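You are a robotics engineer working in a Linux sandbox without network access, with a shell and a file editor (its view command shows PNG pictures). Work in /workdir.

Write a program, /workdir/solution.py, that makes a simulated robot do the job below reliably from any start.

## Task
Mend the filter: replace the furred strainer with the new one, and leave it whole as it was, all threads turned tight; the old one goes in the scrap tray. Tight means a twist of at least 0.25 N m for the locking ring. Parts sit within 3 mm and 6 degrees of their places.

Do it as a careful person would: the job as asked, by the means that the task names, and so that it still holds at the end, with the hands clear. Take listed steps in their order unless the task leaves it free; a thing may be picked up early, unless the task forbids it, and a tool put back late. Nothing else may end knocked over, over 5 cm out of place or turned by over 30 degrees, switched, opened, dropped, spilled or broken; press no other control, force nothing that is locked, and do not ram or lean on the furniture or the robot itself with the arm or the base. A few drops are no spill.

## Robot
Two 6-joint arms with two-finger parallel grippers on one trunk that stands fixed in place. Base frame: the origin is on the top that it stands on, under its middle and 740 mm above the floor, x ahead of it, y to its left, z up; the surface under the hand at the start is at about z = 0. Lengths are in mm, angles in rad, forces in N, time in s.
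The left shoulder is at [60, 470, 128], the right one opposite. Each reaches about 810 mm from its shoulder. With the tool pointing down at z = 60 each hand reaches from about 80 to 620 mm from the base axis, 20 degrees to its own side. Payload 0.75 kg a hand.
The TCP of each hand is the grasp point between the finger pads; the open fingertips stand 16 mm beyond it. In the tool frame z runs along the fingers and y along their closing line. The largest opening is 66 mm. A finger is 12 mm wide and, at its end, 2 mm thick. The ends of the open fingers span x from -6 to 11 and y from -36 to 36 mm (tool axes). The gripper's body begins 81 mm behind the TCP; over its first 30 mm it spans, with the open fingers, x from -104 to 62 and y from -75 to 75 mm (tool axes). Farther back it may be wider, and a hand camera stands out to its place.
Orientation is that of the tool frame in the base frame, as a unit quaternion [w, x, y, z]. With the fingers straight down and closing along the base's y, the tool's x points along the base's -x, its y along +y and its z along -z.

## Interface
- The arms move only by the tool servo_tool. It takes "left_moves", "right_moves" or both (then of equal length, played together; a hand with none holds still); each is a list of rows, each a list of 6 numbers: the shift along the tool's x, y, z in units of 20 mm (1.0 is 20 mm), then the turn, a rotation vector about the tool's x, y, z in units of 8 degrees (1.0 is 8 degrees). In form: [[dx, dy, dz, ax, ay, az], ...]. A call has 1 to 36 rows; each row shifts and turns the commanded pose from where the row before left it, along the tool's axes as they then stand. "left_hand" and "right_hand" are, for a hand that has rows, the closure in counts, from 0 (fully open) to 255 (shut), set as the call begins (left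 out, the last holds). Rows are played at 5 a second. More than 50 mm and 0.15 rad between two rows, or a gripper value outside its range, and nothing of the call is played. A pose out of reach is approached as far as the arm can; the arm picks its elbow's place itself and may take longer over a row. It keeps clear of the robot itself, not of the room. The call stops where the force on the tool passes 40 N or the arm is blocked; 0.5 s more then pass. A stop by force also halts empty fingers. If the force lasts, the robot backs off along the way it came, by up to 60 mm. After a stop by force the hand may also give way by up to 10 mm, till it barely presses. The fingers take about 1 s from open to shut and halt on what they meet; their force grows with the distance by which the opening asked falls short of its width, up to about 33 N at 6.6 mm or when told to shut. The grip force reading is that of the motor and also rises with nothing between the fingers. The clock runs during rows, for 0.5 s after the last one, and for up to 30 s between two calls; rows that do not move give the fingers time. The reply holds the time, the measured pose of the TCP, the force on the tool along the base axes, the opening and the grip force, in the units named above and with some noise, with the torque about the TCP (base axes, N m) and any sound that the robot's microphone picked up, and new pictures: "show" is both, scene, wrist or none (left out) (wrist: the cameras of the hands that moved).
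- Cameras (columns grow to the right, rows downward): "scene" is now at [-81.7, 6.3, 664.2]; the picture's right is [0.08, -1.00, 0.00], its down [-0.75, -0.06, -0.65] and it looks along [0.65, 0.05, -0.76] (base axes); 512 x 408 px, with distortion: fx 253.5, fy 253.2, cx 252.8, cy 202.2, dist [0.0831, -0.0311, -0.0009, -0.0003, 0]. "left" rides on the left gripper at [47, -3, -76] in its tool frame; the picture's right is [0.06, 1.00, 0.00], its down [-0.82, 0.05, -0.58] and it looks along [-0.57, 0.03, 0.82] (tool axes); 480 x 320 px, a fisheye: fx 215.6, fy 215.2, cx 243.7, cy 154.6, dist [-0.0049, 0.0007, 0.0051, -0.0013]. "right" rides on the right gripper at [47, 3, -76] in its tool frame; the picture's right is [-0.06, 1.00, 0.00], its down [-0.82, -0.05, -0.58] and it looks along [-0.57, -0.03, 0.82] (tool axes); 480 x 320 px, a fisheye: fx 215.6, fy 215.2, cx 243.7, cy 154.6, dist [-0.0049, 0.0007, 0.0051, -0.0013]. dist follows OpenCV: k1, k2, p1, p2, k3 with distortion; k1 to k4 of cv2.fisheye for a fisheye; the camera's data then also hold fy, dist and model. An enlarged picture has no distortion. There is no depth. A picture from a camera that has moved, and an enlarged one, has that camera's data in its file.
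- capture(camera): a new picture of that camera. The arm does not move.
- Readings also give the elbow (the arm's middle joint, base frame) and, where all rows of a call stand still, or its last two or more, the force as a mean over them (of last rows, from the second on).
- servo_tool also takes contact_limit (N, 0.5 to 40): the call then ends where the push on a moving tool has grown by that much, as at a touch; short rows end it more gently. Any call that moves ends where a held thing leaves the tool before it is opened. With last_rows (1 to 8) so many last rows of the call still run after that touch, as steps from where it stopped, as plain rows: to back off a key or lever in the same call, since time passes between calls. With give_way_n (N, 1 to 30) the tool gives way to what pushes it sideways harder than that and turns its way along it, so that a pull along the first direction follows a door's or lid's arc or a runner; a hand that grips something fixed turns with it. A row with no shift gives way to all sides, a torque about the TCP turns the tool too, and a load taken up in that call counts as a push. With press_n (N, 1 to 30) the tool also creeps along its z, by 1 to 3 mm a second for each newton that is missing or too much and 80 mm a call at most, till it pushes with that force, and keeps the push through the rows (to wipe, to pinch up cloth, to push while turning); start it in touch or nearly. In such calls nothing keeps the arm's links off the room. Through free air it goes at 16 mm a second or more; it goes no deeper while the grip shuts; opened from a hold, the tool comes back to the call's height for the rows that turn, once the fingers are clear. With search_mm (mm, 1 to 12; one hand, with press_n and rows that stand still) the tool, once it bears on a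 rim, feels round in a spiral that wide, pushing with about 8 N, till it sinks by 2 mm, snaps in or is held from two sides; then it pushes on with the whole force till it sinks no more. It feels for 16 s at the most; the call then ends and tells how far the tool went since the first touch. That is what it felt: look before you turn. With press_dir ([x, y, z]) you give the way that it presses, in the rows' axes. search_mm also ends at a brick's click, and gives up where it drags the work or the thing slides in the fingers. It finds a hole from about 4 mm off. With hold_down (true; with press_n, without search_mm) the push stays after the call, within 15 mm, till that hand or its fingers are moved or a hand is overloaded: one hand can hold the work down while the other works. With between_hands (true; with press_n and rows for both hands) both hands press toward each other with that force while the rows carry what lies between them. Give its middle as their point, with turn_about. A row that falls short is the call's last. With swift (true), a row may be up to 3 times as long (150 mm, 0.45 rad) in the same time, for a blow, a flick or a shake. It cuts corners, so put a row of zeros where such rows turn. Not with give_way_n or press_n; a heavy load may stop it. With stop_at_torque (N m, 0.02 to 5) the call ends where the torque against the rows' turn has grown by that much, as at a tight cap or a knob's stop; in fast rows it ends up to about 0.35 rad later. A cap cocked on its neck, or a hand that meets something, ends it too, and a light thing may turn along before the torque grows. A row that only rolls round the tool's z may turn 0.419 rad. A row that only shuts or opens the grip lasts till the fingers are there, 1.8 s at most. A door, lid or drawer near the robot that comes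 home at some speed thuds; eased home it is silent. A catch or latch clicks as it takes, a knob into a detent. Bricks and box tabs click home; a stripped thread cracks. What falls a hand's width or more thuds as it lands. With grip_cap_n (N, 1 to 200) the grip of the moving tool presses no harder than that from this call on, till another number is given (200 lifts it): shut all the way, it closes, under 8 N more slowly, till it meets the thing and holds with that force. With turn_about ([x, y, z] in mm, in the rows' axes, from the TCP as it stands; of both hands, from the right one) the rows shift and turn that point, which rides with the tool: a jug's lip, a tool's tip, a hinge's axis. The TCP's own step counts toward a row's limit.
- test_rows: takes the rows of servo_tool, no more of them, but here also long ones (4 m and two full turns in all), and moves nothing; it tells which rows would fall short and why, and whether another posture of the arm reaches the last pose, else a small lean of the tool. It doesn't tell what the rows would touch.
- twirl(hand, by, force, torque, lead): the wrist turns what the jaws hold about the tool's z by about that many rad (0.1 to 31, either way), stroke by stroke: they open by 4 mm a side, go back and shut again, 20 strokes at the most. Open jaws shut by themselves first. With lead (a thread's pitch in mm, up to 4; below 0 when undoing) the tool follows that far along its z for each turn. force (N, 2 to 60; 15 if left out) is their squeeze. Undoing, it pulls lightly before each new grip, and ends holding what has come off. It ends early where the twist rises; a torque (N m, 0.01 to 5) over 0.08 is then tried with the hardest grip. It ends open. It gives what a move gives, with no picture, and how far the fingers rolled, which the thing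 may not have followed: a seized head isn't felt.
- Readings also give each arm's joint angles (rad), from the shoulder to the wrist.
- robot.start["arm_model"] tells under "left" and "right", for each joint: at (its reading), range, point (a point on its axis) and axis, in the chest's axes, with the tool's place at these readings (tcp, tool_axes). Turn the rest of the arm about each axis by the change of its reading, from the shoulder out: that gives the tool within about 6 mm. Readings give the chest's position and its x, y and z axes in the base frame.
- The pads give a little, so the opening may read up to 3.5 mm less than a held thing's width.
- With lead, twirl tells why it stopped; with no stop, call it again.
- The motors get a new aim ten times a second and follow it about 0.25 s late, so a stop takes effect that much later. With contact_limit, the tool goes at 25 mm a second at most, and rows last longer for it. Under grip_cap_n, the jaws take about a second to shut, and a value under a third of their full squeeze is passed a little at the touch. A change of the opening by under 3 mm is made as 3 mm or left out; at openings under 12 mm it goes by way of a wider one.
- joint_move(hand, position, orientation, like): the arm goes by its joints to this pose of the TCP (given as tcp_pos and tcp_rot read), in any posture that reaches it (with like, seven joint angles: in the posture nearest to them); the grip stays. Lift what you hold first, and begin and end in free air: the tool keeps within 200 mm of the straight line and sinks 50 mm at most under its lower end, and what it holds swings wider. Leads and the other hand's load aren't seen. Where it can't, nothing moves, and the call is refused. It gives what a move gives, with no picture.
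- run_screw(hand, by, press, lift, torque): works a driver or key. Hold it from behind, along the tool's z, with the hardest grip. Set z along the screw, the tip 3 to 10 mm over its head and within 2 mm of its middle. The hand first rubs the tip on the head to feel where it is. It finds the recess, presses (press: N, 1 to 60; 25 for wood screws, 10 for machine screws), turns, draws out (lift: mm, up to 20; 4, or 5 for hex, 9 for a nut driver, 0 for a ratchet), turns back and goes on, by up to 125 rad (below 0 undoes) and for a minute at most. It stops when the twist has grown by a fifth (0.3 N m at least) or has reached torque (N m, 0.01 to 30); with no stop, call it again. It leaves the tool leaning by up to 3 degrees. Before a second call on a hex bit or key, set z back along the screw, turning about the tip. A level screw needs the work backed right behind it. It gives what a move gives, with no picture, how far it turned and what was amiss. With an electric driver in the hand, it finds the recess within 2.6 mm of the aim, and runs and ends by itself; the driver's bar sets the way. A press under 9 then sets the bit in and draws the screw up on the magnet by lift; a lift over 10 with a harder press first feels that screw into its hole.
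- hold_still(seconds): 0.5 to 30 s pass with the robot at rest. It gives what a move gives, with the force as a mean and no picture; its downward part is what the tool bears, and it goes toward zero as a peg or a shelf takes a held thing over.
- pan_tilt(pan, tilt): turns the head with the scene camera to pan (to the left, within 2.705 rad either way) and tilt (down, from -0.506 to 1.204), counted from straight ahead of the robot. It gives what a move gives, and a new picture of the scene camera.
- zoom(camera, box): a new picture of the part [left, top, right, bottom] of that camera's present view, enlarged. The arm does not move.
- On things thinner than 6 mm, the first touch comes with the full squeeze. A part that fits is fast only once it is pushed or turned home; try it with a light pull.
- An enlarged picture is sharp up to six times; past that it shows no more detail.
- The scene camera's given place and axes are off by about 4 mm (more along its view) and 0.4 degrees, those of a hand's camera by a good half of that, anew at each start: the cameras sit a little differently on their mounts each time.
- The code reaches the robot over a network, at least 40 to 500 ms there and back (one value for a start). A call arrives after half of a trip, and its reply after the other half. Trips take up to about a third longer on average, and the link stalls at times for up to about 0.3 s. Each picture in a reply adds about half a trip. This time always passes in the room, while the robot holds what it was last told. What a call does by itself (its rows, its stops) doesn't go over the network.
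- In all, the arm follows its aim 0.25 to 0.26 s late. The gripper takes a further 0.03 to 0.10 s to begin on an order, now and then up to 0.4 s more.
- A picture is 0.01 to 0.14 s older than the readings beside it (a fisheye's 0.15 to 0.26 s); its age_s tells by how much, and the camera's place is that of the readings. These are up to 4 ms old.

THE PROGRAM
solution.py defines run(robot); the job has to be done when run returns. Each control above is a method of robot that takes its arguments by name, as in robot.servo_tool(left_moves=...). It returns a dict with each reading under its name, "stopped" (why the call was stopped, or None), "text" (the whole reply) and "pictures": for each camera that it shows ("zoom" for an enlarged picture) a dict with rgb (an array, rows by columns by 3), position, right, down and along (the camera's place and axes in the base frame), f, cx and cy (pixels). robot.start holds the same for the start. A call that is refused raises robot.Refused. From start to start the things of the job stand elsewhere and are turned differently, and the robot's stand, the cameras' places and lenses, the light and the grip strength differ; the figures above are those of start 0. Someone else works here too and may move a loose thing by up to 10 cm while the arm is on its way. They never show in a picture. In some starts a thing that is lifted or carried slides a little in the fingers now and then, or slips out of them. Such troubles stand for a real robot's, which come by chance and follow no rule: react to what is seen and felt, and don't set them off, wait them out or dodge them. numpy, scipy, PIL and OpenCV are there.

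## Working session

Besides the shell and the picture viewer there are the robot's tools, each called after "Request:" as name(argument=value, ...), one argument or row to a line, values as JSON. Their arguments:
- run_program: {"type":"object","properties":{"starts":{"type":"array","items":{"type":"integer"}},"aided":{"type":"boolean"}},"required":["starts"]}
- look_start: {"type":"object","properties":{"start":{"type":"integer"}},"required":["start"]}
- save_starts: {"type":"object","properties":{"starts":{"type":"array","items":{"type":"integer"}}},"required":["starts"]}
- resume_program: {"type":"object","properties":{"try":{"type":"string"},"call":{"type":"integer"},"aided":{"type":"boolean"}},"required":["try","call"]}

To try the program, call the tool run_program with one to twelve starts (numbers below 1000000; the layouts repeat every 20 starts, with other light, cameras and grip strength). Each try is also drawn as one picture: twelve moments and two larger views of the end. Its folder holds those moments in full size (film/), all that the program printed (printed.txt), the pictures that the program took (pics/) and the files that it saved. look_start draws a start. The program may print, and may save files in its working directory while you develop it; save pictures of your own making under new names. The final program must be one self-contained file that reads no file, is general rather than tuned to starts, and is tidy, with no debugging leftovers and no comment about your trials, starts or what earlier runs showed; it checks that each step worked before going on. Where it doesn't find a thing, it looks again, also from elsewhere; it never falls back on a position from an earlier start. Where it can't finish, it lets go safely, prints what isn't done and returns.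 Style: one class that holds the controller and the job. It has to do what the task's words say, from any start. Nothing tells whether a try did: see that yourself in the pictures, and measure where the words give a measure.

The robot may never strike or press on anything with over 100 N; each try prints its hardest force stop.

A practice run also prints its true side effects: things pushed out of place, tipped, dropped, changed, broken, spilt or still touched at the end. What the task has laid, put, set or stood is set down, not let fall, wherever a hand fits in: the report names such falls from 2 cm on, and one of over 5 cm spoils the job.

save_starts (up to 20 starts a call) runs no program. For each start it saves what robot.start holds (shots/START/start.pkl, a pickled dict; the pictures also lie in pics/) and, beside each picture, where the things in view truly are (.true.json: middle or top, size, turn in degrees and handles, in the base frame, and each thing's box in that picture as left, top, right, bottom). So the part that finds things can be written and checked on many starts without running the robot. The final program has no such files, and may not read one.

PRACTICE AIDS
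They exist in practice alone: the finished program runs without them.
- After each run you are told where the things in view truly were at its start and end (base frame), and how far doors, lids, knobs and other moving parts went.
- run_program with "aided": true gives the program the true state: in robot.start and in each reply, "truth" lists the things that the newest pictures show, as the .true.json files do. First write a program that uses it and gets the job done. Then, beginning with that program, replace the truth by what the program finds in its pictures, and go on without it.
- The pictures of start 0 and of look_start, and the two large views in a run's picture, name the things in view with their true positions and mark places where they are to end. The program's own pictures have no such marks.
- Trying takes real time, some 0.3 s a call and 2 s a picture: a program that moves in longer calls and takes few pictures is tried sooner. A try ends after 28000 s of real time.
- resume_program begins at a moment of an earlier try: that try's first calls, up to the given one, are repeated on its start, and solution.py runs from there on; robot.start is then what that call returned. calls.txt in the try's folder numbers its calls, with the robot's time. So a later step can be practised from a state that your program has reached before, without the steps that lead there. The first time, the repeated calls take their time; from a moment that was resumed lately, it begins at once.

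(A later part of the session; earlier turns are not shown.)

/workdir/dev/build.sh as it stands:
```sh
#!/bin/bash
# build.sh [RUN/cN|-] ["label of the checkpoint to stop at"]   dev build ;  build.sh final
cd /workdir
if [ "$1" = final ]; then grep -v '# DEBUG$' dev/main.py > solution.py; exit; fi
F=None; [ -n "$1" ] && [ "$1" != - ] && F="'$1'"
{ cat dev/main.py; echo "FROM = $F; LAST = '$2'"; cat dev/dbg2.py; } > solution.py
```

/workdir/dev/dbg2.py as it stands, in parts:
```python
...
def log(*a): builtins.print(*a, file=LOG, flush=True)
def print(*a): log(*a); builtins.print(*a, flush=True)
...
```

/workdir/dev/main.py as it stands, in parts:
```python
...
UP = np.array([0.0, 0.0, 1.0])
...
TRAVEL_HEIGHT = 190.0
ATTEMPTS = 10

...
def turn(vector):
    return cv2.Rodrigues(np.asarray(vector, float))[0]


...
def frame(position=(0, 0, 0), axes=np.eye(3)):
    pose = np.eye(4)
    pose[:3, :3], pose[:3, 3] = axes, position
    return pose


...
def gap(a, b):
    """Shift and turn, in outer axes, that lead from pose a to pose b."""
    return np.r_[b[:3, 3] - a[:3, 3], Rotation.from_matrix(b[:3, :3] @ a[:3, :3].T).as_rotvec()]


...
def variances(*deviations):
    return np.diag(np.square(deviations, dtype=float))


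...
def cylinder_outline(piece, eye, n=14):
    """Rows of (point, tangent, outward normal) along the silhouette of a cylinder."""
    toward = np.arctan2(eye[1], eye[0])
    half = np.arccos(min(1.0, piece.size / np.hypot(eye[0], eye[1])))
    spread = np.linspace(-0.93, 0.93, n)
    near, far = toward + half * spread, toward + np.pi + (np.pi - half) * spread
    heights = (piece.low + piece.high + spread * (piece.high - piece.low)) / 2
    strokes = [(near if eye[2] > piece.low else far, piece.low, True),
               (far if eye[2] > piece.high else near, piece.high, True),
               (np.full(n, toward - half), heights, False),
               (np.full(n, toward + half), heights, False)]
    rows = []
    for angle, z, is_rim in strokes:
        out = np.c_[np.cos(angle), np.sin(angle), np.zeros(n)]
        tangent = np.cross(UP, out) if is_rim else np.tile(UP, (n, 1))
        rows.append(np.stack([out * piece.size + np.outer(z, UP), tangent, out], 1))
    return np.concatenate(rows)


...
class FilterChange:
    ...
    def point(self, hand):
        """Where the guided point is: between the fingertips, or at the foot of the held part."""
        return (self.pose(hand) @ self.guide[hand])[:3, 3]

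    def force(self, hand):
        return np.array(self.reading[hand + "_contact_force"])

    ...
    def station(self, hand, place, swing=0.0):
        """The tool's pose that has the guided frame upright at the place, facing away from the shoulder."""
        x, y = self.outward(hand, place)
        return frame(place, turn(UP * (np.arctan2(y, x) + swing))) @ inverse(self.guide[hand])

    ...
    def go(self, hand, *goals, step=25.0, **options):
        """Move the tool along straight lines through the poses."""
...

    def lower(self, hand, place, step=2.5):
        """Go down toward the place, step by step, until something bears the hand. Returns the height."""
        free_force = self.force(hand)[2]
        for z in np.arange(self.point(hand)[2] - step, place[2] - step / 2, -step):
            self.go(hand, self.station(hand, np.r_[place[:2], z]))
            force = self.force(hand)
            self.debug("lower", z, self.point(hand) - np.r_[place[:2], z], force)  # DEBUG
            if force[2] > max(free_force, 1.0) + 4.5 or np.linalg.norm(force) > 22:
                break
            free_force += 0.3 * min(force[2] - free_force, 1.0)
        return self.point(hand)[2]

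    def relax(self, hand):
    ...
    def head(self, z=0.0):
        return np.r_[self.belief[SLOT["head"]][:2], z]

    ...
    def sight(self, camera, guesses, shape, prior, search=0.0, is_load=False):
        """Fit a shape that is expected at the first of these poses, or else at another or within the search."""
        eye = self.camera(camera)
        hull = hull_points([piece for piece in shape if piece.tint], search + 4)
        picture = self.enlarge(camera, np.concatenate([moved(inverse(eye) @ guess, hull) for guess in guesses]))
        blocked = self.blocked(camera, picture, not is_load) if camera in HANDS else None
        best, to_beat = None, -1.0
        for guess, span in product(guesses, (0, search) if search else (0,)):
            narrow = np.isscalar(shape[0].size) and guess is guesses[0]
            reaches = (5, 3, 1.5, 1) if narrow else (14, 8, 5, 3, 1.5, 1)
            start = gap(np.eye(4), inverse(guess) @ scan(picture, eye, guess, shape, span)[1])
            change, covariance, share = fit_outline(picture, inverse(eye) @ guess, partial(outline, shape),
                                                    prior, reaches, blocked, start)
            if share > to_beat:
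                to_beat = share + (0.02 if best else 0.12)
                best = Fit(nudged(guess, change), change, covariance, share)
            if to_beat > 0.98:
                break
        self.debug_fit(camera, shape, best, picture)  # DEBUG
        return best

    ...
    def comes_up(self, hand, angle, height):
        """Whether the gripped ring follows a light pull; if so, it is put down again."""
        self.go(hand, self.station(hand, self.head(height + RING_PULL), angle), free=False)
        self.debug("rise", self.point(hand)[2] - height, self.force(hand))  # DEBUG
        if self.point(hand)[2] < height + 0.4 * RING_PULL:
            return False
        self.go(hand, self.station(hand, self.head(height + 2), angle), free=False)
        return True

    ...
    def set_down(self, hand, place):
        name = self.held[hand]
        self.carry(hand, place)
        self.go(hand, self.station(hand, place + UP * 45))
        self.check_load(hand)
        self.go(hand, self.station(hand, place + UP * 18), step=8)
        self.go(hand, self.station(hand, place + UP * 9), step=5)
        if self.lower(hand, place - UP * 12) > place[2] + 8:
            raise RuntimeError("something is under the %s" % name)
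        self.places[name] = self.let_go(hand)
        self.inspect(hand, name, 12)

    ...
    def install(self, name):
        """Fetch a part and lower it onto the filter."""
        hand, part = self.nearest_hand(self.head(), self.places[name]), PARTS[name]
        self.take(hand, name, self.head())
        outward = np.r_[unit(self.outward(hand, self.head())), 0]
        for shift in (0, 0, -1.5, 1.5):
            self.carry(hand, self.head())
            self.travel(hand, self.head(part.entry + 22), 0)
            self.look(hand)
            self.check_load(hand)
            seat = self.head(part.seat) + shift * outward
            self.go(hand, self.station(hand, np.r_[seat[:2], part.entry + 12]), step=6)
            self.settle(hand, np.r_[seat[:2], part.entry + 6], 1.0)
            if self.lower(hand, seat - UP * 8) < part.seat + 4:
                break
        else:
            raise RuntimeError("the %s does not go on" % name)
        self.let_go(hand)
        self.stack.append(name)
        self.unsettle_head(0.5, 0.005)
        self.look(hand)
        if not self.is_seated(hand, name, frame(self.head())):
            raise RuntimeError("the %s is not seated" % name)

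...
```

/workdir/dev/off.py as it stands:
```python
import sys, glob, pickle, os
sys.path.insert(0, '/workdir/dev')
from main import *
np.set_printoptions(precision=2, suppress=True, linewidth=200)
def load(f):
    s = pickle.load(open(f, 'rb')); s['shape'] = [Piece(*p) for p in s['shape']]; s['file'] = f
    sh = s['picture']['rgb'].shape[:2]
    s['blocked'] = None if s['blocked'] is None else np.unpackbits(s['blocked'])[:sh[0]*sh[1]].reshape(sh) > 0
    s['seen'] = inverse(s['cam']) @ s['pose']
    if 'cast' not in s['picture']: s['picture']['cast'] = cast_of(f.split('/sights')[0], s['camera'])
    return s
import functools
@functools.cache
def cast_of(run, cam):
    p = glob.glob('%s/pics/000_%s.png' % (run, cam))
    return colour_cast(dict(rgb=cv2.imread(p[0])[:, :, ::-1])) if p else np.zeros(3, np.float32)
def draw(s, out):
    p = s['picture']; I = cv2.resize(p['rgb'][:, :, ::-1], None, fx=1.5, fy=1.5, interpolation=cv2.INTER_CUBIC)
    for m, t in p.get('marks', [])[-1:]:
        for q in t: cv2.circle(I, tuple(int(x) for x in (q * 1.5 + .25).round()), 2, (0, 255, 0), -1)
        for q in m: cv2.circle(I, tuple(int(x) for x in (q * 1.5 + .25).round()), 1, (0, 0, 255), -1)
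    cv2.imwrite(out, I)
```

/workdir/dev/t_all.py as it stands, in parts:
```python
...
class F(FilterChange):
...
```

View /tmp/m.png

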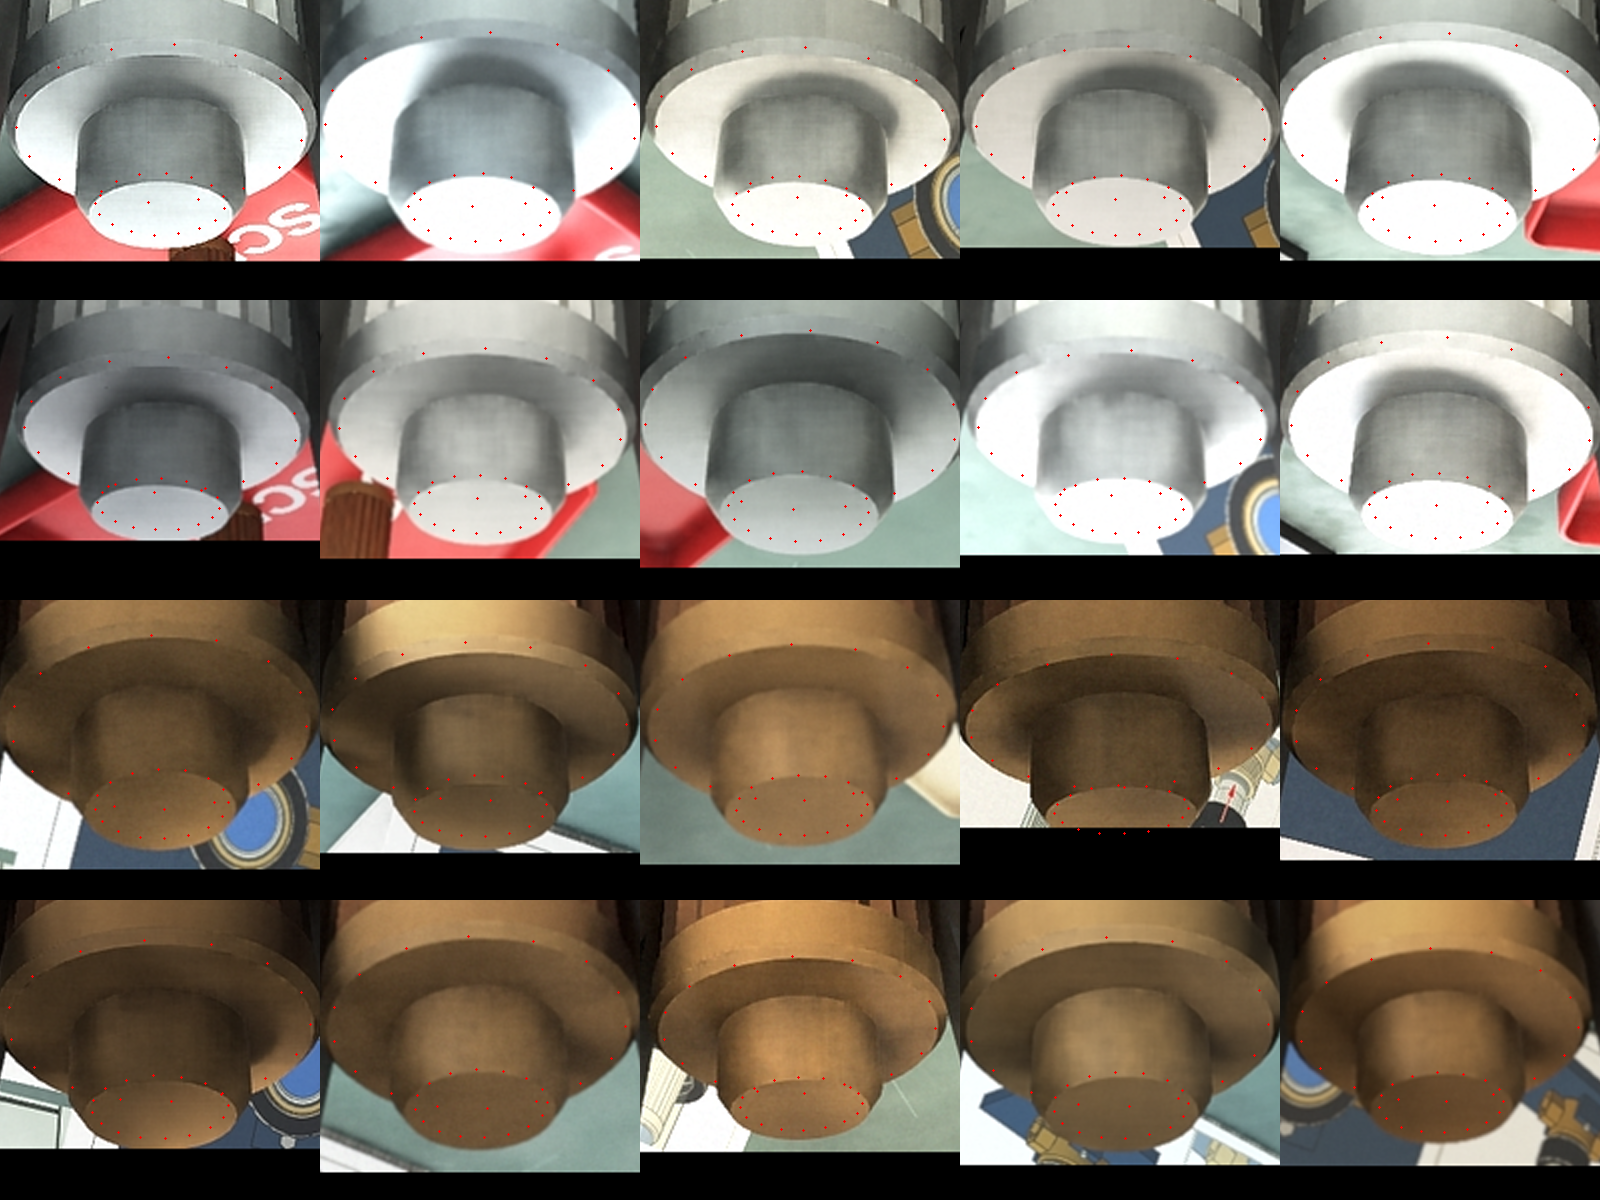

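```bash
cd /workdir; cp dev/main.py dev/main_041b.py; cat > dev/t_disc.py <<'E'
import sys; sys.path.insert(0,'/workdir/dev')
from t_all import *
import main
def job(a):
    i,f,extra,margin=a; rng=np.random.default_rng(i); d=load(f); main.MARGIN=margin
    top,grip=78,50; shape=d['shape']+extra
    ref0=F(d).sight(d['camera'],d['guesses'][:1],d['shape'],d['prior'],is_load=True).pose
    r0=F(d).sight(d['camera'],d['guesses'],shape,d['prior'],is_load=True); ref=r0.pose; out=[(f,-1,0,0,gap(ref0,ref),r0.share)]
    for trial in range(2):
        s=[rng.uniform(3,top-grip-5),rng.uniform(0,10)][trial]; a=[0,rng.uniform(-.3,.3)][trial]
        hold=UP*grip
        g=ref@frame(hold,turn([0,a,0]))@frame(-hold+UP*s); hold=hold-UP*s
        guesses=[g@frame(hold,turn([0,w,0]))@frame(-hold-UP*z) for w in (0,-.25,.25) for z in np.arange(0,max(top-grip,0)+6,8)]
        lever=np.eye(6); lever[0,4],lever[1,3]=-hold[2],hold[2]
        r=F(d).sight(d['camera'],guesses,shape,lever@variances(1.5,.5,3,.02,.06,1e-3)@lever.T,is_load=True)
        out.append((f,trial,s,a,gap(ref,r.pose),r.share))
    return out
if __name__=='__main__':
    tint=sys.argv[1]
    fs=[f for f,t,l in pickle.load(open('/tmp/index.pkl','rb')) if l and t==tint and f[5:8] in ('035','041')]
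    for extra,margin in eval(sys.argv[2]):
        R=sum(Pool().map(job,[(i,f,extra,margin) for i,f in enumerate(fs)]),[])
        print(extra,margin)
        for trial in (-1,0,1):
            X=[r for r in R if r[1]==trial]; e=np.array([r[4] for r in X]); q=[.5,.9,.97,1]
            print(trial,len(X),'xy',np.quantile(np.linalg.norm(e[:,:2],axis=1),q),'z',np.quantile(np.abs(e[:,2]),q),'mz %.2f'%np.median(e[:,2]),'tilt',np.quantile(np.linalg.norm(e[:,3:5],axis=1)*57,q),'share',np.quantile([r[5] for r in X],[0,.05,.5]),'bad',(np.abs(e[:,2])>4).sum(),flush=True)
E
sed -i 's/to_beat = share + (0.02 if best else 0.12)/to_beat = share + (0.02 if best else MARGIN)/; s/^ATTEMPTS = 10/ATTEMPTS = 10\nMARGIN = 0.12/' dev/main.py
time python3 dev/t_disc.py white "[([],.12),([],.06),([Piece('white',6,79.2,79.2)],.12),([Piece('white',6,79.2,79.2)],.06)]"
```

```text
[] 0.12
-1 96 xy [0. 0. 0. 0.] z [0. 0. 0. 0.] mz 0.00 tilt [0. 0. 0. 0.] share [0.   0.87 0.94] bad 0
0 96 xy [0.21 1.74 2.81 3.76] z [ 0.71 10.25 13.25 15.03] mz 0.70 tilt [0.35 2.15 3.15 3.89] share [0.   0.83 0.94] bad 26
1 96 xy [ 0.21  3.5   4.05 12.56] z [0.37 3.48 6.4  7.75] mz 0.21 tilt [ 1.05  5.74  7.47 16.36] share [0.   0.81 0.94] bad 8
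[] 0.06
-1 96 xy [0. 0. 0. 0.] z [0. 0. 0. 0.] mz 0.00 tilt [0. 0. 0. 0.] share [0.   0.87 0.94] bad 0
0 96 xy [0.14 1.25 1.98 3.27] z [ 0.4   9.76 13.05 14.34] mz 0.38 tilt [0.32 1.91 2.51 3.25] share [0.   0.88 0.96] bad 14
1 96 xy [ 0.14  0.38  3.42 12.56] z [0.22 0.88 2.63 7.75] mz 0.09 tilt [ 0.76  2.41  4.95 16.36] share [0.   0.87 0.94] bad 2
[Piece(tint='white', size=6, low=79.2, high=79.2)] 0.12
-1 96 xy [0.16 0.5  2.1  4.89] z [0.47 1.79 2.63 9.58] mz 0.41 tilt [1.33 2.99 3.92 5.06] share [0.56 0.7  0.78] bad 1
0 96 xy [0.64 2.18 2.97 5.05] z [ 2.63 10.9  13.93 17.8 ] mz 2.63 tilt [1.46 2.99 3.93 5.46] share [0.57 0.75 0.89] bad 35
1 96 xy [ 0.44  3.33  5.99 13.42] z [0.99 4.77 6.95 9.74] mz 0.96 tilt [ 1.07  6.33  7.52 14.  ] share [0.58 0.71 0.82] bad 14
[Piece(tint='white', size=6, low=79.2, high=79.2)] 0.06
-1 96 xy [0.17 0.73 3.21 4.89] z [0.53 2.27 5.71 9.58] mz 0.41 tilt [1.34 3.53 4.59 6.4 ] share [0.56 0.72 0.79] bad 5
0 96 xy [0.82 2.32 3.62 5.05] z [ 2.45  9.92 12.26 17.8 ] mz 2.35 tilt [1.83 3.61 4.61 5.46] share [0.57 0.78 0.92] bad 26
1 96 xy [ 0.41  3.37  3.76 13.42] z [0.96 4.98 7.09 9.74] mz 0.90 tilt [ 0.95  6.04  7.25 14.  ] share [0.58 0.72 0.82] bad 16
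real	1m56.211s
user	3m36.995s
sys	0m2.038s
```

```bash
cd /workdir; python3 - <<'E'
s=open('dev/main.py').read()
s=s.replace("    for angle, z, is_rim in strokes:\n","    for angle, z, is_rim in strokes[:4 if piece.high > piece.low else 2]:\n")
open('dev/main.py','w').write(s)
E
time python3 dev/t_disc.py white "[([],.03),([Piece('white',6,79.2,79.2)],.06),([Piece('white',6.3,79.2,79.2)],.12),([Piece('white',6.3,79.5,79.5)],.06)]"
```

```text
[] 0.03
-1 96 xy [0.   0.   0.2  2.25] z [0.   0.   0.49 4.72] mz 0.00 tilt [0.   0.   2.82 3.08] share [0.   0.87 0.94] bad 1
0 96 xy [0.14 1.18 2.03 3.12] z [ 0.4   9.68 12.53 14.5 ] mz 0.38 tilt [0.33 2.07 2.77 4.85] share [0.   0.88 0.97] bad 11
1 96 xy [ 0.14  0.63  3.67 12.56] z [0.24 0.89 2.62 7.75] mz 0.10 tilt [ 0.78  2.72  6.3  16.36] share [0.   0.88 0.94] bad 2
[Piece(tint='white', size=6, low=79.2, high=79.2)] 0.06
-1 96 xy [0.11 0.31 0.42 2.52] z [0.32 1.08 1.36 1.51] mz 0.27 tilt [1.13 2.38 3.44 3.56] share [0.62 0.84 0.94] bad 0
0 96 xy [0.41 0.86 1.57 2.6 ] z [ 1.16  7.39 10.53 11.52] mz 1.14 tilt [1.1  1.91 2.24 3.66] share [0.62 0.87 0.95] bad 11
1 96 xy [0.22 1.96 3.12 3.42] z [0.63 2.1  3.36 3.82] mz 0.58 tilt [0.66 3.11 5.4  6.12] share [0.65 0.85 0.95] bad 0
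[Piece(tint='white', size=6.3, low=79.2, high=79.2)] 0.12
-1 96 xy [0.07 0.18 0.64 2.46] z [0.24 0.43 0.79 1.38] mz 0.23 tilt [0.98 1.46 1.67 3.23] share [0.61 0.86 0.95] bad 0
0 96 xy [0.31 1.2  1.93 2.46] z [ 0.97 10.07 11.45 12.32] mz 0.97 tilt [0.76 1.8  2.24 2.4 ] share [0.65 0.86 0.94] bad 25
1 96 xy [0.14 2.97 3.29 3.79] z [0.45 3.2  3.99 6.77] mz 0.41 tilt [0.56 4.83 5.62 5.93] share [0.65 0.85 0.95] bad 3
[Piece(tint='white', size=6.3, low=79.5, high=79.5)] 0.06
-1 96 xy [0.17 0.3  0.39 3.25] z [0.15 0.39 0.57 1.38] mz -0.00 tilt [1.12 1.67 2.32 4.1 ] share [0.6  0.85 0.95] bad 0
0 96 xy [0.32 0.94 1.84 2.49] z [ 0.96  8.83 11.05 12.42] mz 0.96 tilt [0.82 1.69 2.08 2.89] share [0.64 0.87 0.95] bad 15
1 96 xy [0.15 0.36 2.82 2.97] z [0.42 1.11 3.09 6.03] mz 0.41 tilt [0.47 1.24 3.37 5.6 ] share [0.64 0.85 0.95] bad 1
real	1m24.266s
user	2m34.897s
sys	0m1.936s
```

```bash
cd /workdir; cp dev/main_041b.py dev/main.py; sed -i 's/to_beat = share + (0.02 if best else 0.12)/to_beat = share + (0.02 if best else 0.06)/' dev/main.py
python3 - <<'E'
import glob,re,numpy as np
np.set_printoptions(precision=1,suppress=True,linewidth=200)
from collections import defaultdict
R=defaultdict(list)
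for f in sorted(glob.glob('runs/0[34][0-9]_start*/log.txt')):
    if f[5:8] not in('032','035','041'): continue
    label='';seq=[]
    for l in open(f):
        if l.startswith('CHECKPOINT'): label=l.split('=====')[1].strip()
        if '] lower' in l:
            seq.append([float(x) for x in re.findall(r'-?\d+\.?\d*',l)[1:]])
        elif seq:
            s=np.array(seq); R[label].append(np.r_[s[-1,0],s[-1,0]+s[-1,3],s[-1,6],s[0,6],len(s)]); seq=[]
for k,v in R.items():
    v=np.array(v); print(k,len(v)); 
    for n,c in zip(('aim z','point z','Fz end','Fz first','steps'),v.T): print('   ',n,np.quantile(c,[0,.03,.1,.5,.9,.97,1]))
E
```

```text
remove bowl 30
    aim z [-9.6 -7.9 -6.7 -3.6 -1.2 -0.8 -0.5]
    point z [-3.1 -2.2 -1.7 -0.4  1.3  1.7  2.1]
    Fz end [ 5.8  6.   6.1  8.  11.5 11.9 12.1]
    Fz first [-1.1 -1.1 -0.   0.9  1.8  2.2  2.4]
    steps [4. 4. 4. 5. 6. 7. 7.]
remove cap 30
    aim z [-6.5 -6.  -4.  -1.7 -0.7 -0.6 -0.5]
    point z [-1.  -1.  -0.8  0.4  1.6  2.1  2.4]
    Fz end [ 6.2  6.6  7.4  9.  12.6 13.3 13.9]
    Fz first [0.1 0.3 0.9 1.4 2.3 2.5 2.8]
    steps [3.  3.9 4.  4.  5.  6.  6. ]
remove old strainer 30
    aim z [-2.4 -2.1 -1.5  0.2  2.6  3.2  4.8]
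    point z [1.2 1.8 2.1 3.9 5.4 5.8 6.9]
    Fz end [ 6.3  6.4  6.9  7.8 10.4 12.4 13.4]
    Fz first [-0.7 -0.4  0.3  1.4  2.2  2.3  2.5]
    steps [3.  3.9 4.  5.  6.  6.  6. ]
install new strainer 30
    aim z [51.1 51.8 52.1 54.8 58.3 59.1 59.2]
    point z [51.8 55.6 56.9 58.  59.5 59.7 59.9]
    Fz end [ 5.   5.6  6.   7.2 10.9 11.4 11.6]
    Fz first [-1.4 -1.4 -0.7  0.6  1.4  1.7  1.8]
    steps [ 7.  7.  7.  9. 10. 10. 10.]
install cap 30
    aim z [122.9 123.  123.7 125.3 127.7 129.8 132.8]
    point z [128.2 128.2 128.2 128.6 129.3 130.5 136.4]
    Fz end [ 5.8  5.8  6.   7.3 10.9 12.2 12.2]
    Fz first [-1.8 -0.7  0.2  0.9  2.2  2.6  2.8]
    steps [3.  4.7 5.9 6.  7.  7.1 8. ]
install bowl 29
    aim z [47.6 48.2 49.6 50.4 52.3 52.7 54. ]
    point z [51.1 51.4 52.2 53.7 55.  55.7 56.1]
    Fz end [ 6.   6.3  7.   9.4 11.5 11.9 12.3]
    Fz first [0.3 0.4 0.4 0.9 1.5 1.8 1.8]
    steps [41.  41.8 42.  43.  44.  44.  44. ]
```

```bash
cd /workdir; python3 - <<'E'
s=open('dev/main.py').read()
def rep(a,b):
    global s
    assert s.count(a)==1,a
    s=s.replace(a,b)
rep('''    def lower(self, hand, place, step=2.5):
        """Go down toward the place, step by step, until something bears the hand. Returns the height."""
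        free_force = self.force(hand)[2]
        for z in np.arange(self.point(hand)[2] - step, place[2] - step / 2, -step):
            self.go(hand, self.station(hand, np.r_[place[:2], z]))
''','''    def lower(self, hand, place, swing=0.0, step=2.5):
        """Go down, step by step, until something bears the hand. Returns how far above the place that is."""
        free_force = self.force(hand)[2]
        for z in np.arange(self.point(hand)[2] - step, place[2] - 25, -step):
            self.go(hand, self.station(hand, np.r_[place[:2], z], swing))
''')
rep('''np.linalg.norm(force) > 22:
                break
            free_force += 0.3 * min(force[2] - free_force, 1.0)
        return self.point(hand)[2]
''','''np.linalg.norm(force) > 22:
                return self.point(hand)[2] - place[2]
            free_force += 0.3 * min(force[2] - free_force, 1.0)
        raise RuntimeError("the %s hand feels nothing under it" % hand)
''')
rep('''        self.go(hand, self.station(hand, self.head(height + 2), angle), free=False)
''','''        self.lower(hand, self.head(height), angle)
''')
rep('''        self.go(hand, self.station(hand, place + UP * 9), step=5)
        if self.lower(hand, place - UP * 12) > place[2] + 8:
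''','''        if self.lower(hand, place) > 12:
''')
rep('''if self.lower(hand, seat - UP * 8) < part.seat + 4:''','''if self.lower(hand, seat) < 4:''')
open('dev/main.py','w').write(s)
E
dev/build.sh - ; python3 -c "import ast;ast.parse(open('solution.py').read())"
```

```text
(no output)
```

```bash
cd /workdir; cp dev/main.py dev/main_042.py
```

```text
(no output)
```

Request:
run_program(
  starts=[74,75,76,77,78,79,80,81,82,83,84,85],
)

```text
start 74: the program ran to its end; ended at 691 s after 534 calls; force stops 0; side effects: none; picture: runs/042_start74/film.png
truly, at the start (base frame, mm): inlet filter head middle [273.0, -125.0, 36.0], turned -112.0 degrees; new strainer middle [284.0, 88.0, 43.0], turned -68.0 degrees; centring cap middle [273.0, -125.0, 136.0], turned -112.0 degrees; filter bowl middle [273.0, -125.0, 103.0], turned -112.0 degrees; locking ring middle [273.0, -125.0, 54.0], turned -112.0 degrees; furred strainer middle [273.0, -125.0, 97.0], turned -112.0 degrees; scrap top [327.0, -321.0, 4.0], turned -79.0 degrees; scrap tray middle [327.0, -321.0, 13.0], turned -79.0 degrees; cartridge tray middle [319.0, 162.0, 7.0], turned -68.0 degrees; filter leaflet middle [605.0, -23.0, 133.0], turned -89.0 degrees
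truly, at the end (base frame, mm): inlet filter head middle [262.0, -137.0, 36.0], turned -113.0 degrees; new strainer middle [262.0, -138.0, 97.0], turned -77.0 degrees; centring cap middle [262.0, -138.0, 136.0], turned -111.0 degrees; filter bowl middle [262.0, -138.0, 103.0], turned -75.0 degrees; locking ring middle [262.0, -137.0, 54.0], turned -52.0 degrees; furred strainer middle [335.0, -332.0, 43.0], turned -145.0 degrees; scrap top [327.0, -321.0, 4.0], turned -79.0 degrees; scrap tray middle [327.0, -321.0, 13.0], turned -79.0 degrees; cartridge tray middle [319.0, 162.0, 7.0], turned -68.0 degrees
last twists [0.08 0.2  0.48 0.64] excess [0.38 0.54]
The filter is mended.

start 75: the program ran to its end; ended at 734 s after 550 calls; force stops 0; side effects: none; picture: runs/042_start75/film.png
truly, at the start (base frame, mm): inlet filter head middle [206.0, 20.0, 36.0], turned -98.0 degrees; new strainer middle [243.0, 238.0, 43.0], turned -82.0 degrees; centring cap middle [206.0, 20.0, 136.0], turned -98.0 degrees; filter bowl middle [206.0, 20.0, 103.0], turned -98.0 degrees; locking ring middle [206.0, 20.0, 54.0], turned -98.0 degrees; furred strainer middle [206.0, 20.0, 97.0], turned -98.0 degrees; scrap top [257.0, -192.0, 4.0], turned -87.0 degrees; scrap tray middle [257.0, -192.0, 13.0], turned -87.0 degrees; cartridge tray middle [294.0, 301.0, 7.0], turned -82.0 degrees; filter leaflet middle [555.0, 111.0, 133.0], turned -90.0 degrees
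truly, at the end (base frame, mm): inlet filter head middle [203.0, 33.0, 36.0], turned -99.0 degrees; new strainer middle [203.0, 33.0, 97.0], turned -102.0 degrees; centring cap middle [203.0, 33.0, 136.0], turned -104.0 degrees; filter bowl middle [202.0, 33.0, 103.0], turned -57.0 degrees; locking ring middle [203.0, 33.0, 55.0], turned -44.0 degrees; furred strainer middle [267.0, -194.0, 43.0], turned -116.0 degrees; scrap top [257.0, -192.0, 4.0], turned -87.0 degrees; cartridge tray middle [294.0, 301.0, 7.0], turned -82.0 degrees; scrap tray middle [257.0, -192.0, 13.0], turned -87.0 degrees; filter leaflet middle [555.0, 111.0, 133.0], turned -90.0 degrees
last twists [0.35 0.51 0.42 0.79] excess [0.31 0.68]
The filter is mended.

start 76: the program ran to its end; ended at 893 s after 549 calls; force stops 0; side effects: none; picture: runs/042_start76/film.png
truly, at the start (base frame, mm): inlet filter head middle [253.0, 40.0, 36.0], turned -36.0 degrees; new strainer middle [301.0, 225.0, 43.0], turned -77.0 degrees; centring cap middle [253.0, 40.0, 136.0], turned -36.0 degrees; filter bowl middle [253.0, 40.0, 103.0], turned -36.0 degrees; locking ring middle [253.0, 40.0, 54.0], turned -36.0 degrees; furred strainer middle [253.0, 40.0, 97.0], turned -36.0 degrees; scrap top [312.0, -198.0, 4.0], turned -85.0 degrees; scrap tray middle [312.0, -198.0, 13.0], turned -85.0 degrees; cartridge tray middle [347.0, 292.0, 7.0], turned -77.0 degrees; filter leaflet middle [605.0, 40.0, 133.0], turned -90.0 degrees
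truly, at the end (base frame, mm): inlet filter head middle [249.0, 56.0, 36.0], turned -37.0 degrees; new strainer middle [249.0, 56.0, 97.0], turned -119.0 degrees; centring cap middle [249.0, 56.0, 136.0], turned -57.0 degrees; filter bowl middle [249.0, 56.0, 103.0], turned -66.0 degrees; locking ring middle [249.0, 56.0, 54.0], turned -123.0 degrees; furred strainer middle [319.0, -197.0, 43.0], turned -62.0 degrees; scrap top [312.0, -198.0, 4.0], turned -85.0 degrees; cartridge tray middle [347.0, 292.0, 7.0], turned -77.0 degrees; scrap tray middle [312.0, -198.0, 13.0], turned -85.0 degrees
last twists [0.17 0.45 0.53 0.72] excess [0.43 0.62]
The filter is mended.

start 77: the program ran to its end; ended at 726 s after 530 calls; force stops 0; side effects: none; picture: runs/042_start77/film.png
truly, at the start (base frame, mm): inlet filter head middle [209.0, 41.0, 36.0], turned -78.0 degrees; new strainer middle [254.0, 271.0, 43.0], turned -100.0 degrees; centring cap middle [209.0, 41.0, 136.0], turned -78.0 degrees; filter bowl middle [209.0, 41.0, 103.0], turned -78.0 degrees; locking ring middle [209.0, 41.0, 54.0], turned -78.0 degrees; furred strainer middle [209.0, 41.0, 97.0], turned -78.0 degrees; scrap top [351.0, -245.0, 4.0], turned -116.0 degrees; cartridge tray middle [322.0, 315.0, 7.0], turned -100.0 degrees; scrap tray middle [351.0, -245.0, 13.0], turned -116.0 degrees; filter leaflet middle [605.0, 40.0, 133.0], turned -90.0 degrees
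truly, at the end (base frame, mm): inlet filter head middle [205.0, 56.0, 36.0], turned -76.0 degrees; new strainer middle [205.0, 56.0, 97.0], turned -122.0 degrees; centring cap middle [206.0, 56.0, 136.0], turned -82.0 degrees; filter bowl middle [205.0, 56.0, 103.0], turned -61.0 degrees; locking ring middle [205.0, 56.0, 54.0], turned -134.0 degrees; furred strainer middle [359.0, -243.0, 43.0], turned -114.0 degrees; scrap top [351.0, -245.0, 4.0], turned -116.0 degrees; cartridge tray middle [322.0, 315.0, 7.0], turned -100.0 degrees; scrap tray middle [351.0, -245.0, 13.0], turned -116.0 degrees
last twists [0.34 0.42 0.53 0.63] excess [0.43 0.52]
The filter is mended.

start 78: the program ran to its end; ended at 686 s after 536 calls; force stops 0; side effects: none; picture: runs/042_start78/film.png
truly, at the start (base frame, mm): inlet filter head middle [378.0, 32.0, 36.0], turned -62.0 degrees; new strainer middle [268.0, 221.0, 43.0], turned -78.0 degrees; centring cap middle [378.0, 32.0, 136.0], turned -62.0 degrees; filter bowl middle [378.0, 32.0, 103.0], turned -62.0 degrees; locking ring middle [378.0, 32.0, 54.0], turned -62.0 degrees; furred strainer middle [378.0, 32.0, 97.0], turned -62.0 degrees; scrap top [375.0, -191.0, 4.0], turned -61.0 degrees; scrap tray middle [375.0, -191.0, 13.0], turned -61.0 degrees; cartridge tray middle [316.0, 287.0, 7.0], turned -78.0 degrees; filter leaflet middle [605.0, 40.0, 133.0], turned -90.0 degrees
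truly, at the end (base frame, mm): inlet filter head middle [371.0, 42.0, 36.0], turned -64.0 degrees; new strainer middle [370.0, 42.0, 97.0], turned -86.0 degrees; centring cap middle [370.0, 42.0, 136.0], turned -65.0 degrees; filter bowl middle [371.0, 41.0, 103.0], turned -54.0 degrees; locking ring middle [371.0, 42.0, 54.0], turned -12.0 degrees; furred strainer middle [383.0, -191.0, 43.0], turned -80.0 degrees; scrap top [375.0, -191.0, 4.0], turned -61.0 degrees; cartridge tray middle [316.0, 287.0, 7.0], turned -78.0 degrees; scrap tray middle [375.0, -191.0, 13.0], turned -61.0 degrees
last twists [0.22 0.39 0.51 0.57] excess [0.41 0.47]
The filter is mended.

start 79: the program ran to its end; ended at 922 s after 534 calls; force stops 0; side effects: none; picture: runs/042_start79/film.png
truly, at the start (base frame, mm): inlet filter head middle [396.0, 63.0, 36.0], turned -120.0 degrees; new strainer middle [250.0, 289.0, 43.0], turned -91.0 degrees; centring cap middle [396.0, 63.0, 136.0], turned -120.0 degrees; filter bowl middle [396.0, 63.0, 103.0], turned -120.0 degrees; locking ring middle [396.0, 63.0, 54.0], turned -120.0 degrees; furred strainer middle [396.0, 63.0, 97.0], turned -120.0 degrees; scrap top [345.0, -163.0, 4.0], turned -112.0 degrees; scrap tray middle [345.0, -163.0, 13.0], turned -112.0 degrees; cartridge tray middle [311.0, 343.0, 7.0], turned -91.0 degrees; filter leaflet middle [605.0, 90.0, 133.0], turned -90.0 degrees
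truly, at the end (base frame, mm): inlet filter head middle [384.0, 79.0, 36.0], turned -121.0 degrees; new strainer middle [384.0, 79.0, 97.0], turned -97.0 degrees; centring cap middle [384.0, 79.0, 136.0], turned -100.0 degrees; filter bowl middle [384.0, 79.0, 103.0], turned -86.0 degrees; locking ring middle [384.0, 79.0, 55.0], turned -75.0 degrees; furred strainer middle [350.0, -148.0, 43.0], turned -113.0 degrees; scrap top [345.0, -163.0, 4.0], turned -112.0 degrees; cartridge tray middle [311.0, 343.0, 7.0], turned -91.0 degrees; scrap tray middle [345.0, -163.0, 13.0], turned -112.0 degrees
last twists [0.39 0.19 0.86 0.68] excess [0.77 0.58]
The filter is mended.

start 80: the program ran to its end; ended at 719 s after 531 calls; force stops 0; side effects: none; picture: runs/042_start80/film.png
truly, at the start (base frame, mm): inlet filter head middle [314.0, -22.0, 36.0], turned -52.0 degrees; new strainer middle [278.0, 219.0, 43.0], turned -78.0 degrees; centring cap middle [314.0, -22.0, 136.0], turned -52.0 degrees; filter bowl middle [314.0, -22.0, 103.0], turned -52.0 degrees; locking ring middle [314.0, -22.0, 54.0], turned -52.0 degrees; furred strainer middle [314.0, -22.0, 97.0], turned -52.0 degrees; scrap top [329.0, -214.0, 4.0], turned -96.0 degrees; scrap tray middle [329.0, -214.0, 13.0], turned -96.0 degrees; cartridge tray middle [325.0, 285.0, 7.0], turned -78.0 degrees; filter leaflet middle [605.0, 40.0, 133.0], turned -90.0 degrees
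truly, at the end (base frame, mm): inlet filter head middle [304.0, -39.0, 36.0], turned -55.0 degrees; new strainer middle [303.0, -39.0, 97.0], turned -93.0 degrees; centring cap middle [303.0, -38.0, 136.0], turned -57.0 degrees; filter bowl middle [304.0, -38.0, 103.0], turned -54.0 degrees; locking ring middle [304.0, -39.0, 55.0], turned 5.0 degrees; furred strainer middle [334.0, -218.0, 43.0], turned -72.0 degrees; scrap top [329.0, -214.0, 4.0], turned -96.0 degrees; cartridge tray middle [325.0, 285.0, 7.0], turned -78.0 degrees; scrap tray middle [329.0, -214.0, 13.0], turned -96.0 degrees
last twists [0.09 0.17 0.52 0.73] excess [0.42 0.63]
The filter is mended.

start 81: the program ran to its end; ended at 877 s after 676 calls; force stops 0; side effects: none; picture: runs/042_start81/film.png
truly, at the start (base frame, mm): inlet filter head middle [385.0, 1.0, 36.0], turned -82.0 degrees; new strainer middle [278.0, 171.0, 43.0], turned -74.0 degrees; centring cap middle [385.0, 1.0, 136.0], turned -82.0 degrees; filter bowl middle [385.0, 1.0, 103.0], turned -82.0 degrees; locking ring middle [385.0, 1.0, 54.0], turned -82.0 degrees; furred strainer middle [385.0, 1.0, 97.0], turned -82.0 degrees; scrap top [322.0, -254.0, 4.0], turned -110.0 degrees; scrap tray middle [322.0, -254.0, 13.0], turned -110.0 degrees; cartridge tray middle [321.0, 240.0, 7.0], turned -74.0 degrees; filter leaflet middle [605.0, -10.0, 133.0], turned -90.0 degrees
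truly, at the end (base frame, mm): inlet filter head middle [372.0, -16.0, 36.0], turned -81.0 degrees; new strainer middle [372.0, -16.0, 97.0], turned -74.0 degrees; centring cap middle [372.0, -16.0, 136.0], turned -78.0 degrees; filter bowl middle [372.0, -16.0, 103.0], turned -89.0 degrees; locking ring middle [372.0, -16.0, 54.0], turned -91.0 degrees; furred strainer middle [333.0, -260.0, 43.0], turned -98.0 degrees; scrap top [322.0, -254.0, 4.0], turned -110.0 degrees; scrap tray middle [322.0, -254.0, 13.0], turned -110.0 degrees; cartridge tray middle [321.0, 240.0, 7.0], turned -74.0 degrees
[133] STOPPED servo_tool stopped in row 5 (right hand): the held thing left the tool; the commanded pose is now the measured one
[133] TEXT servo_tool ['stopped in row 5 (right hand): the held thing left the tool; the commanded pose is now the measured one']
Trouble: stopped in row 5 (right hand): the held thing left the tool; the commanded pose is now the measured one.
[472] load bowl moved [ 4.15  0.94  4.46 -1.07 -5.06  0.42] hold [ 2.08  0.02 60.41]
last twists [0.16 0.44 0.51 0.64] excess [0.41 0.54]
The filter is mended.

start 82: the program ran to its end; ended at 738 s after 538 calls; force stops 0; side effects: none; picture: runs/042_start82/film.png
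truly, at the start (base frame, mm): inlet filter head middle [298.0, 3.0, 36.0], turned -53.0 degrees; new strainer middle [231.0, 206.0, 43.0], turned -85.0 degrees; centring cap middle [298.0, 3.0, 136.0], turned -53.0 degrees; filter bowl middle [298.0, 3.0, 103.0], turned -53.0 degrees; locking ring middle [298.0, 3.0, 54.0], turned -53.0 degrees; furred strainer middle [298.0, 3.0, 97.0], turned -53.0 degrees; scrap top [276.0, -231.0, 4.0], turned -61.0 degrees; scrap tray middle [276.0, -231.0, 13.0], turned -61.0 degrees; cartridge tray middle [286.0, 267.0, 7.0], turned -85.0 degrees; filter leaflet middle [555.0, -10.0, 133.0], turned -90.0 degrees
truly, at the end (base frame, mm): inlet filter head middle [294.0, 16.0, 36.0], turned -51.0 degrees; new strainer middle [294.0, 16.0, 97.0], turned -90.0 degrees; centring cap middle [294.0, 16.0, 136.0], turned -51.0 degrees; filter bowl middle [294.0, 16.0, 103.0], turned -49.0 degrees; locking ring middle [294.0, 16.0, 54.0], turned -52.0 degrees; furred strainer middle [278.0, -227.0, 43.0], turned -65.0 degrees; scrap top [276.0, -231.0, 4.0], turned -61.0 degrees; cartridge tray middle [286.0, 267.0, 7.0], turned -85.0 degrees; scrap tray middle [276.0, -231.0, 13.0], turned -61.0 degrees
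last twists [0.13 0.38 0.48 0.71] excess [0.38 0.61]
The filter is mended.

start 83: the program ran to its end; ended at 735 s after 571 calls; force stops 0; side effects: none; picture: runs/042_start83/film.png
truly, at the start (base frame, mm): inlet filter head middle [401.0, 53.0, 36.0], turned -124.0 degrees; new strainer middle [271.0, 253.0, 43.0], turned -83.0 degrees; centring cap middle [401.0, 53.0, 136.0], turned -124.0 degrees; filter bowl middle [401.0, 53.0, 103.0], turned -124.0 degrees; locking ring middle [401.0, 53.0, 54.0], turned -124.0 degrees; furred strainer middle [401.0, 53.0, 97.0], turned -124.0 degrees; scrap top [333.0, -219.0, 4.0], turned -84.0 degrees; cartridge tray middle [324.0, 315.0, 7.0], turned -83.0 degrees; scrap tray middle [333.0, -219.0, 13.0], turned -84.0 degrees; filter leaflet middle [611.0, 28.0, 133.0], turned -90.0 degrees
truly, at the end (base frame, mm): inlet filter head middle [395.0, 62.0, 36.0], turned -124.0 degrees; new strainer middle [395.0, 62.0, 97.0], turned -94.0 degrees; centring cap middle [394.0, 62.0, 136.0], turned -126.0 degrees; filter bowl middle [395.0, 62.0, 103.0], turned -125.0 degrees; locking ring middle [395.0, 62.0, 54.0], turned -90.0 degrees; furred strainer middle [339.0, -221.0, 43.0], turned -139.0 degrees; scrap top [333.0, -219.0, 4.0], turned -84.0 degrees; cartridge tray middle [324.0, 315.0, 7.0], turned -83.0 degrees; scrap tray middle [333.0, -219.0, 13.0], turned -84.0 degrees
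last twists [0.38 0.43 0.52 0.6 ] excess [0.42 0.5 ]
The filter is mended.

start 84: the program ran to its end; ended at 729 s after 546 calls; force stops 0; side effects: none; picture: runs/042_start84/film.png
truly, at the start (base frame, mm): inlet filter head middle [317.0, 53.0, 36.0], turned -57.0 degrees; new strainer middle [227.0, 275.0, 43.0], turned -102.0 degrees; centring cap middle [317.0, 53.0, 136.0], turned -57.0 degrees; filter bowl middle [317.0, 53.0, 103.0], turned -57.0 degrees; locking ring middle [317.0, 53.0, 54.0], turned -57.0 degrees; furred strainer middle [317.0, 53.0, 97.0], turned -57.0 degrees; scrap top [292.0, -218.0, 4.0], turned -84.0 degrees; cartridge tray middle [297.0, 316.0, 7.0], turned -102.0 degrees; scrap tray middle [292.0, -218.0, 13.0], turned -84.0 degrees; filter leaflet middle [555.0, 40.0, 133.0], turned -90.0 degrees
truly, at the end (base frame, mm): inlet filter head middle [310.0, 63.0, 36.0], turned -60.0 degrees; new strainer middle [311.0, 63.0, 97.0], turned -112.0 degrees; centring cap middle [311.0, 63.0, 136.0], turned -59.0 degrees; filter bowl middle [311.0, 63.0, 103.0], turned -32.0 degrees; locking ring middle [310.0, 63.0, 55.0], turned -2.0 degrees; furred strainer middle [286.0, -222.0, 43.0], turned -75.0 degrees; scrap top [292.0, -218.0, 4.0], turned -84.0 degrees; cartridge tray middle [297.0, 316.0, 7.0], turned -102.0 degrees; scrap tray middle [292.0, -218.0, 13.0], turned -84.0 degrees
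last twists [0.42 0.33 0.58 0.62] excess [0.48 0.52]
The filter is mended.

start 85: the program ran to its end; ended at 901 s after 539 calls; force stops 0; side effects: none; picture: runs/042_start85/film.png
truly, at the start (base frame, mm): inlet filter head middle [246.0, -78.0, 36.0], turned -86.0 degrees; new strainer middle [270.0, 146.0, 43.0], turned -83.0 degrees; centring cap middle [246.0, -78.0, 136.0], turned -86.0 degrees; filter bowl middle [246.0, -78.0, 103.0], turned -86.0 degrees; locking ring middle [246.0, -78.0, 54.0], turned -86.0 degrees; furred strainer middle [246.0, -78.0, 97.0], turned -86.0 degrees; scrap top [326.0, -252.0, 4.0], turned -93.0 degrees; scrap tray middle [326.0, -252.0, 13.0], turned -93.0 degrees; cartridge tray middle [323.0, 207.0, 7.0], turned -83.0 degrees
truly, at the end (base frame, mm): inlet filter head middle [238.0, -92.0, 36.0], turned -88.0 degrees; new strainer middle [238.0, -92.0, 97.0], turned -97.0 degrees; centring cap middle [238.0, -92.0, 136.0], turned -59.0 degrees; filter bowl middle [238.0, -92.0, 103.0], turned -50.0 degrees; locking ring middle [238.0, -92.0, 55.0], turned -23.0 degrees; furred strainer middle [332.0, -256.0, 43.0], turned -85.0 degrees; scrap top [326.0, -252.0, 4.0], turned -93.0 degrees; scrap tray middle [326.0, -252.0, 13.0], turned -93.0 degrees; cartridge tray middle [323.0, 207.0, 7.0], turned -83.0 degrees
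last twists [0.41 0.15 0.76 0.9 ] excess [0.66 0.79]
The filter is mended.
```

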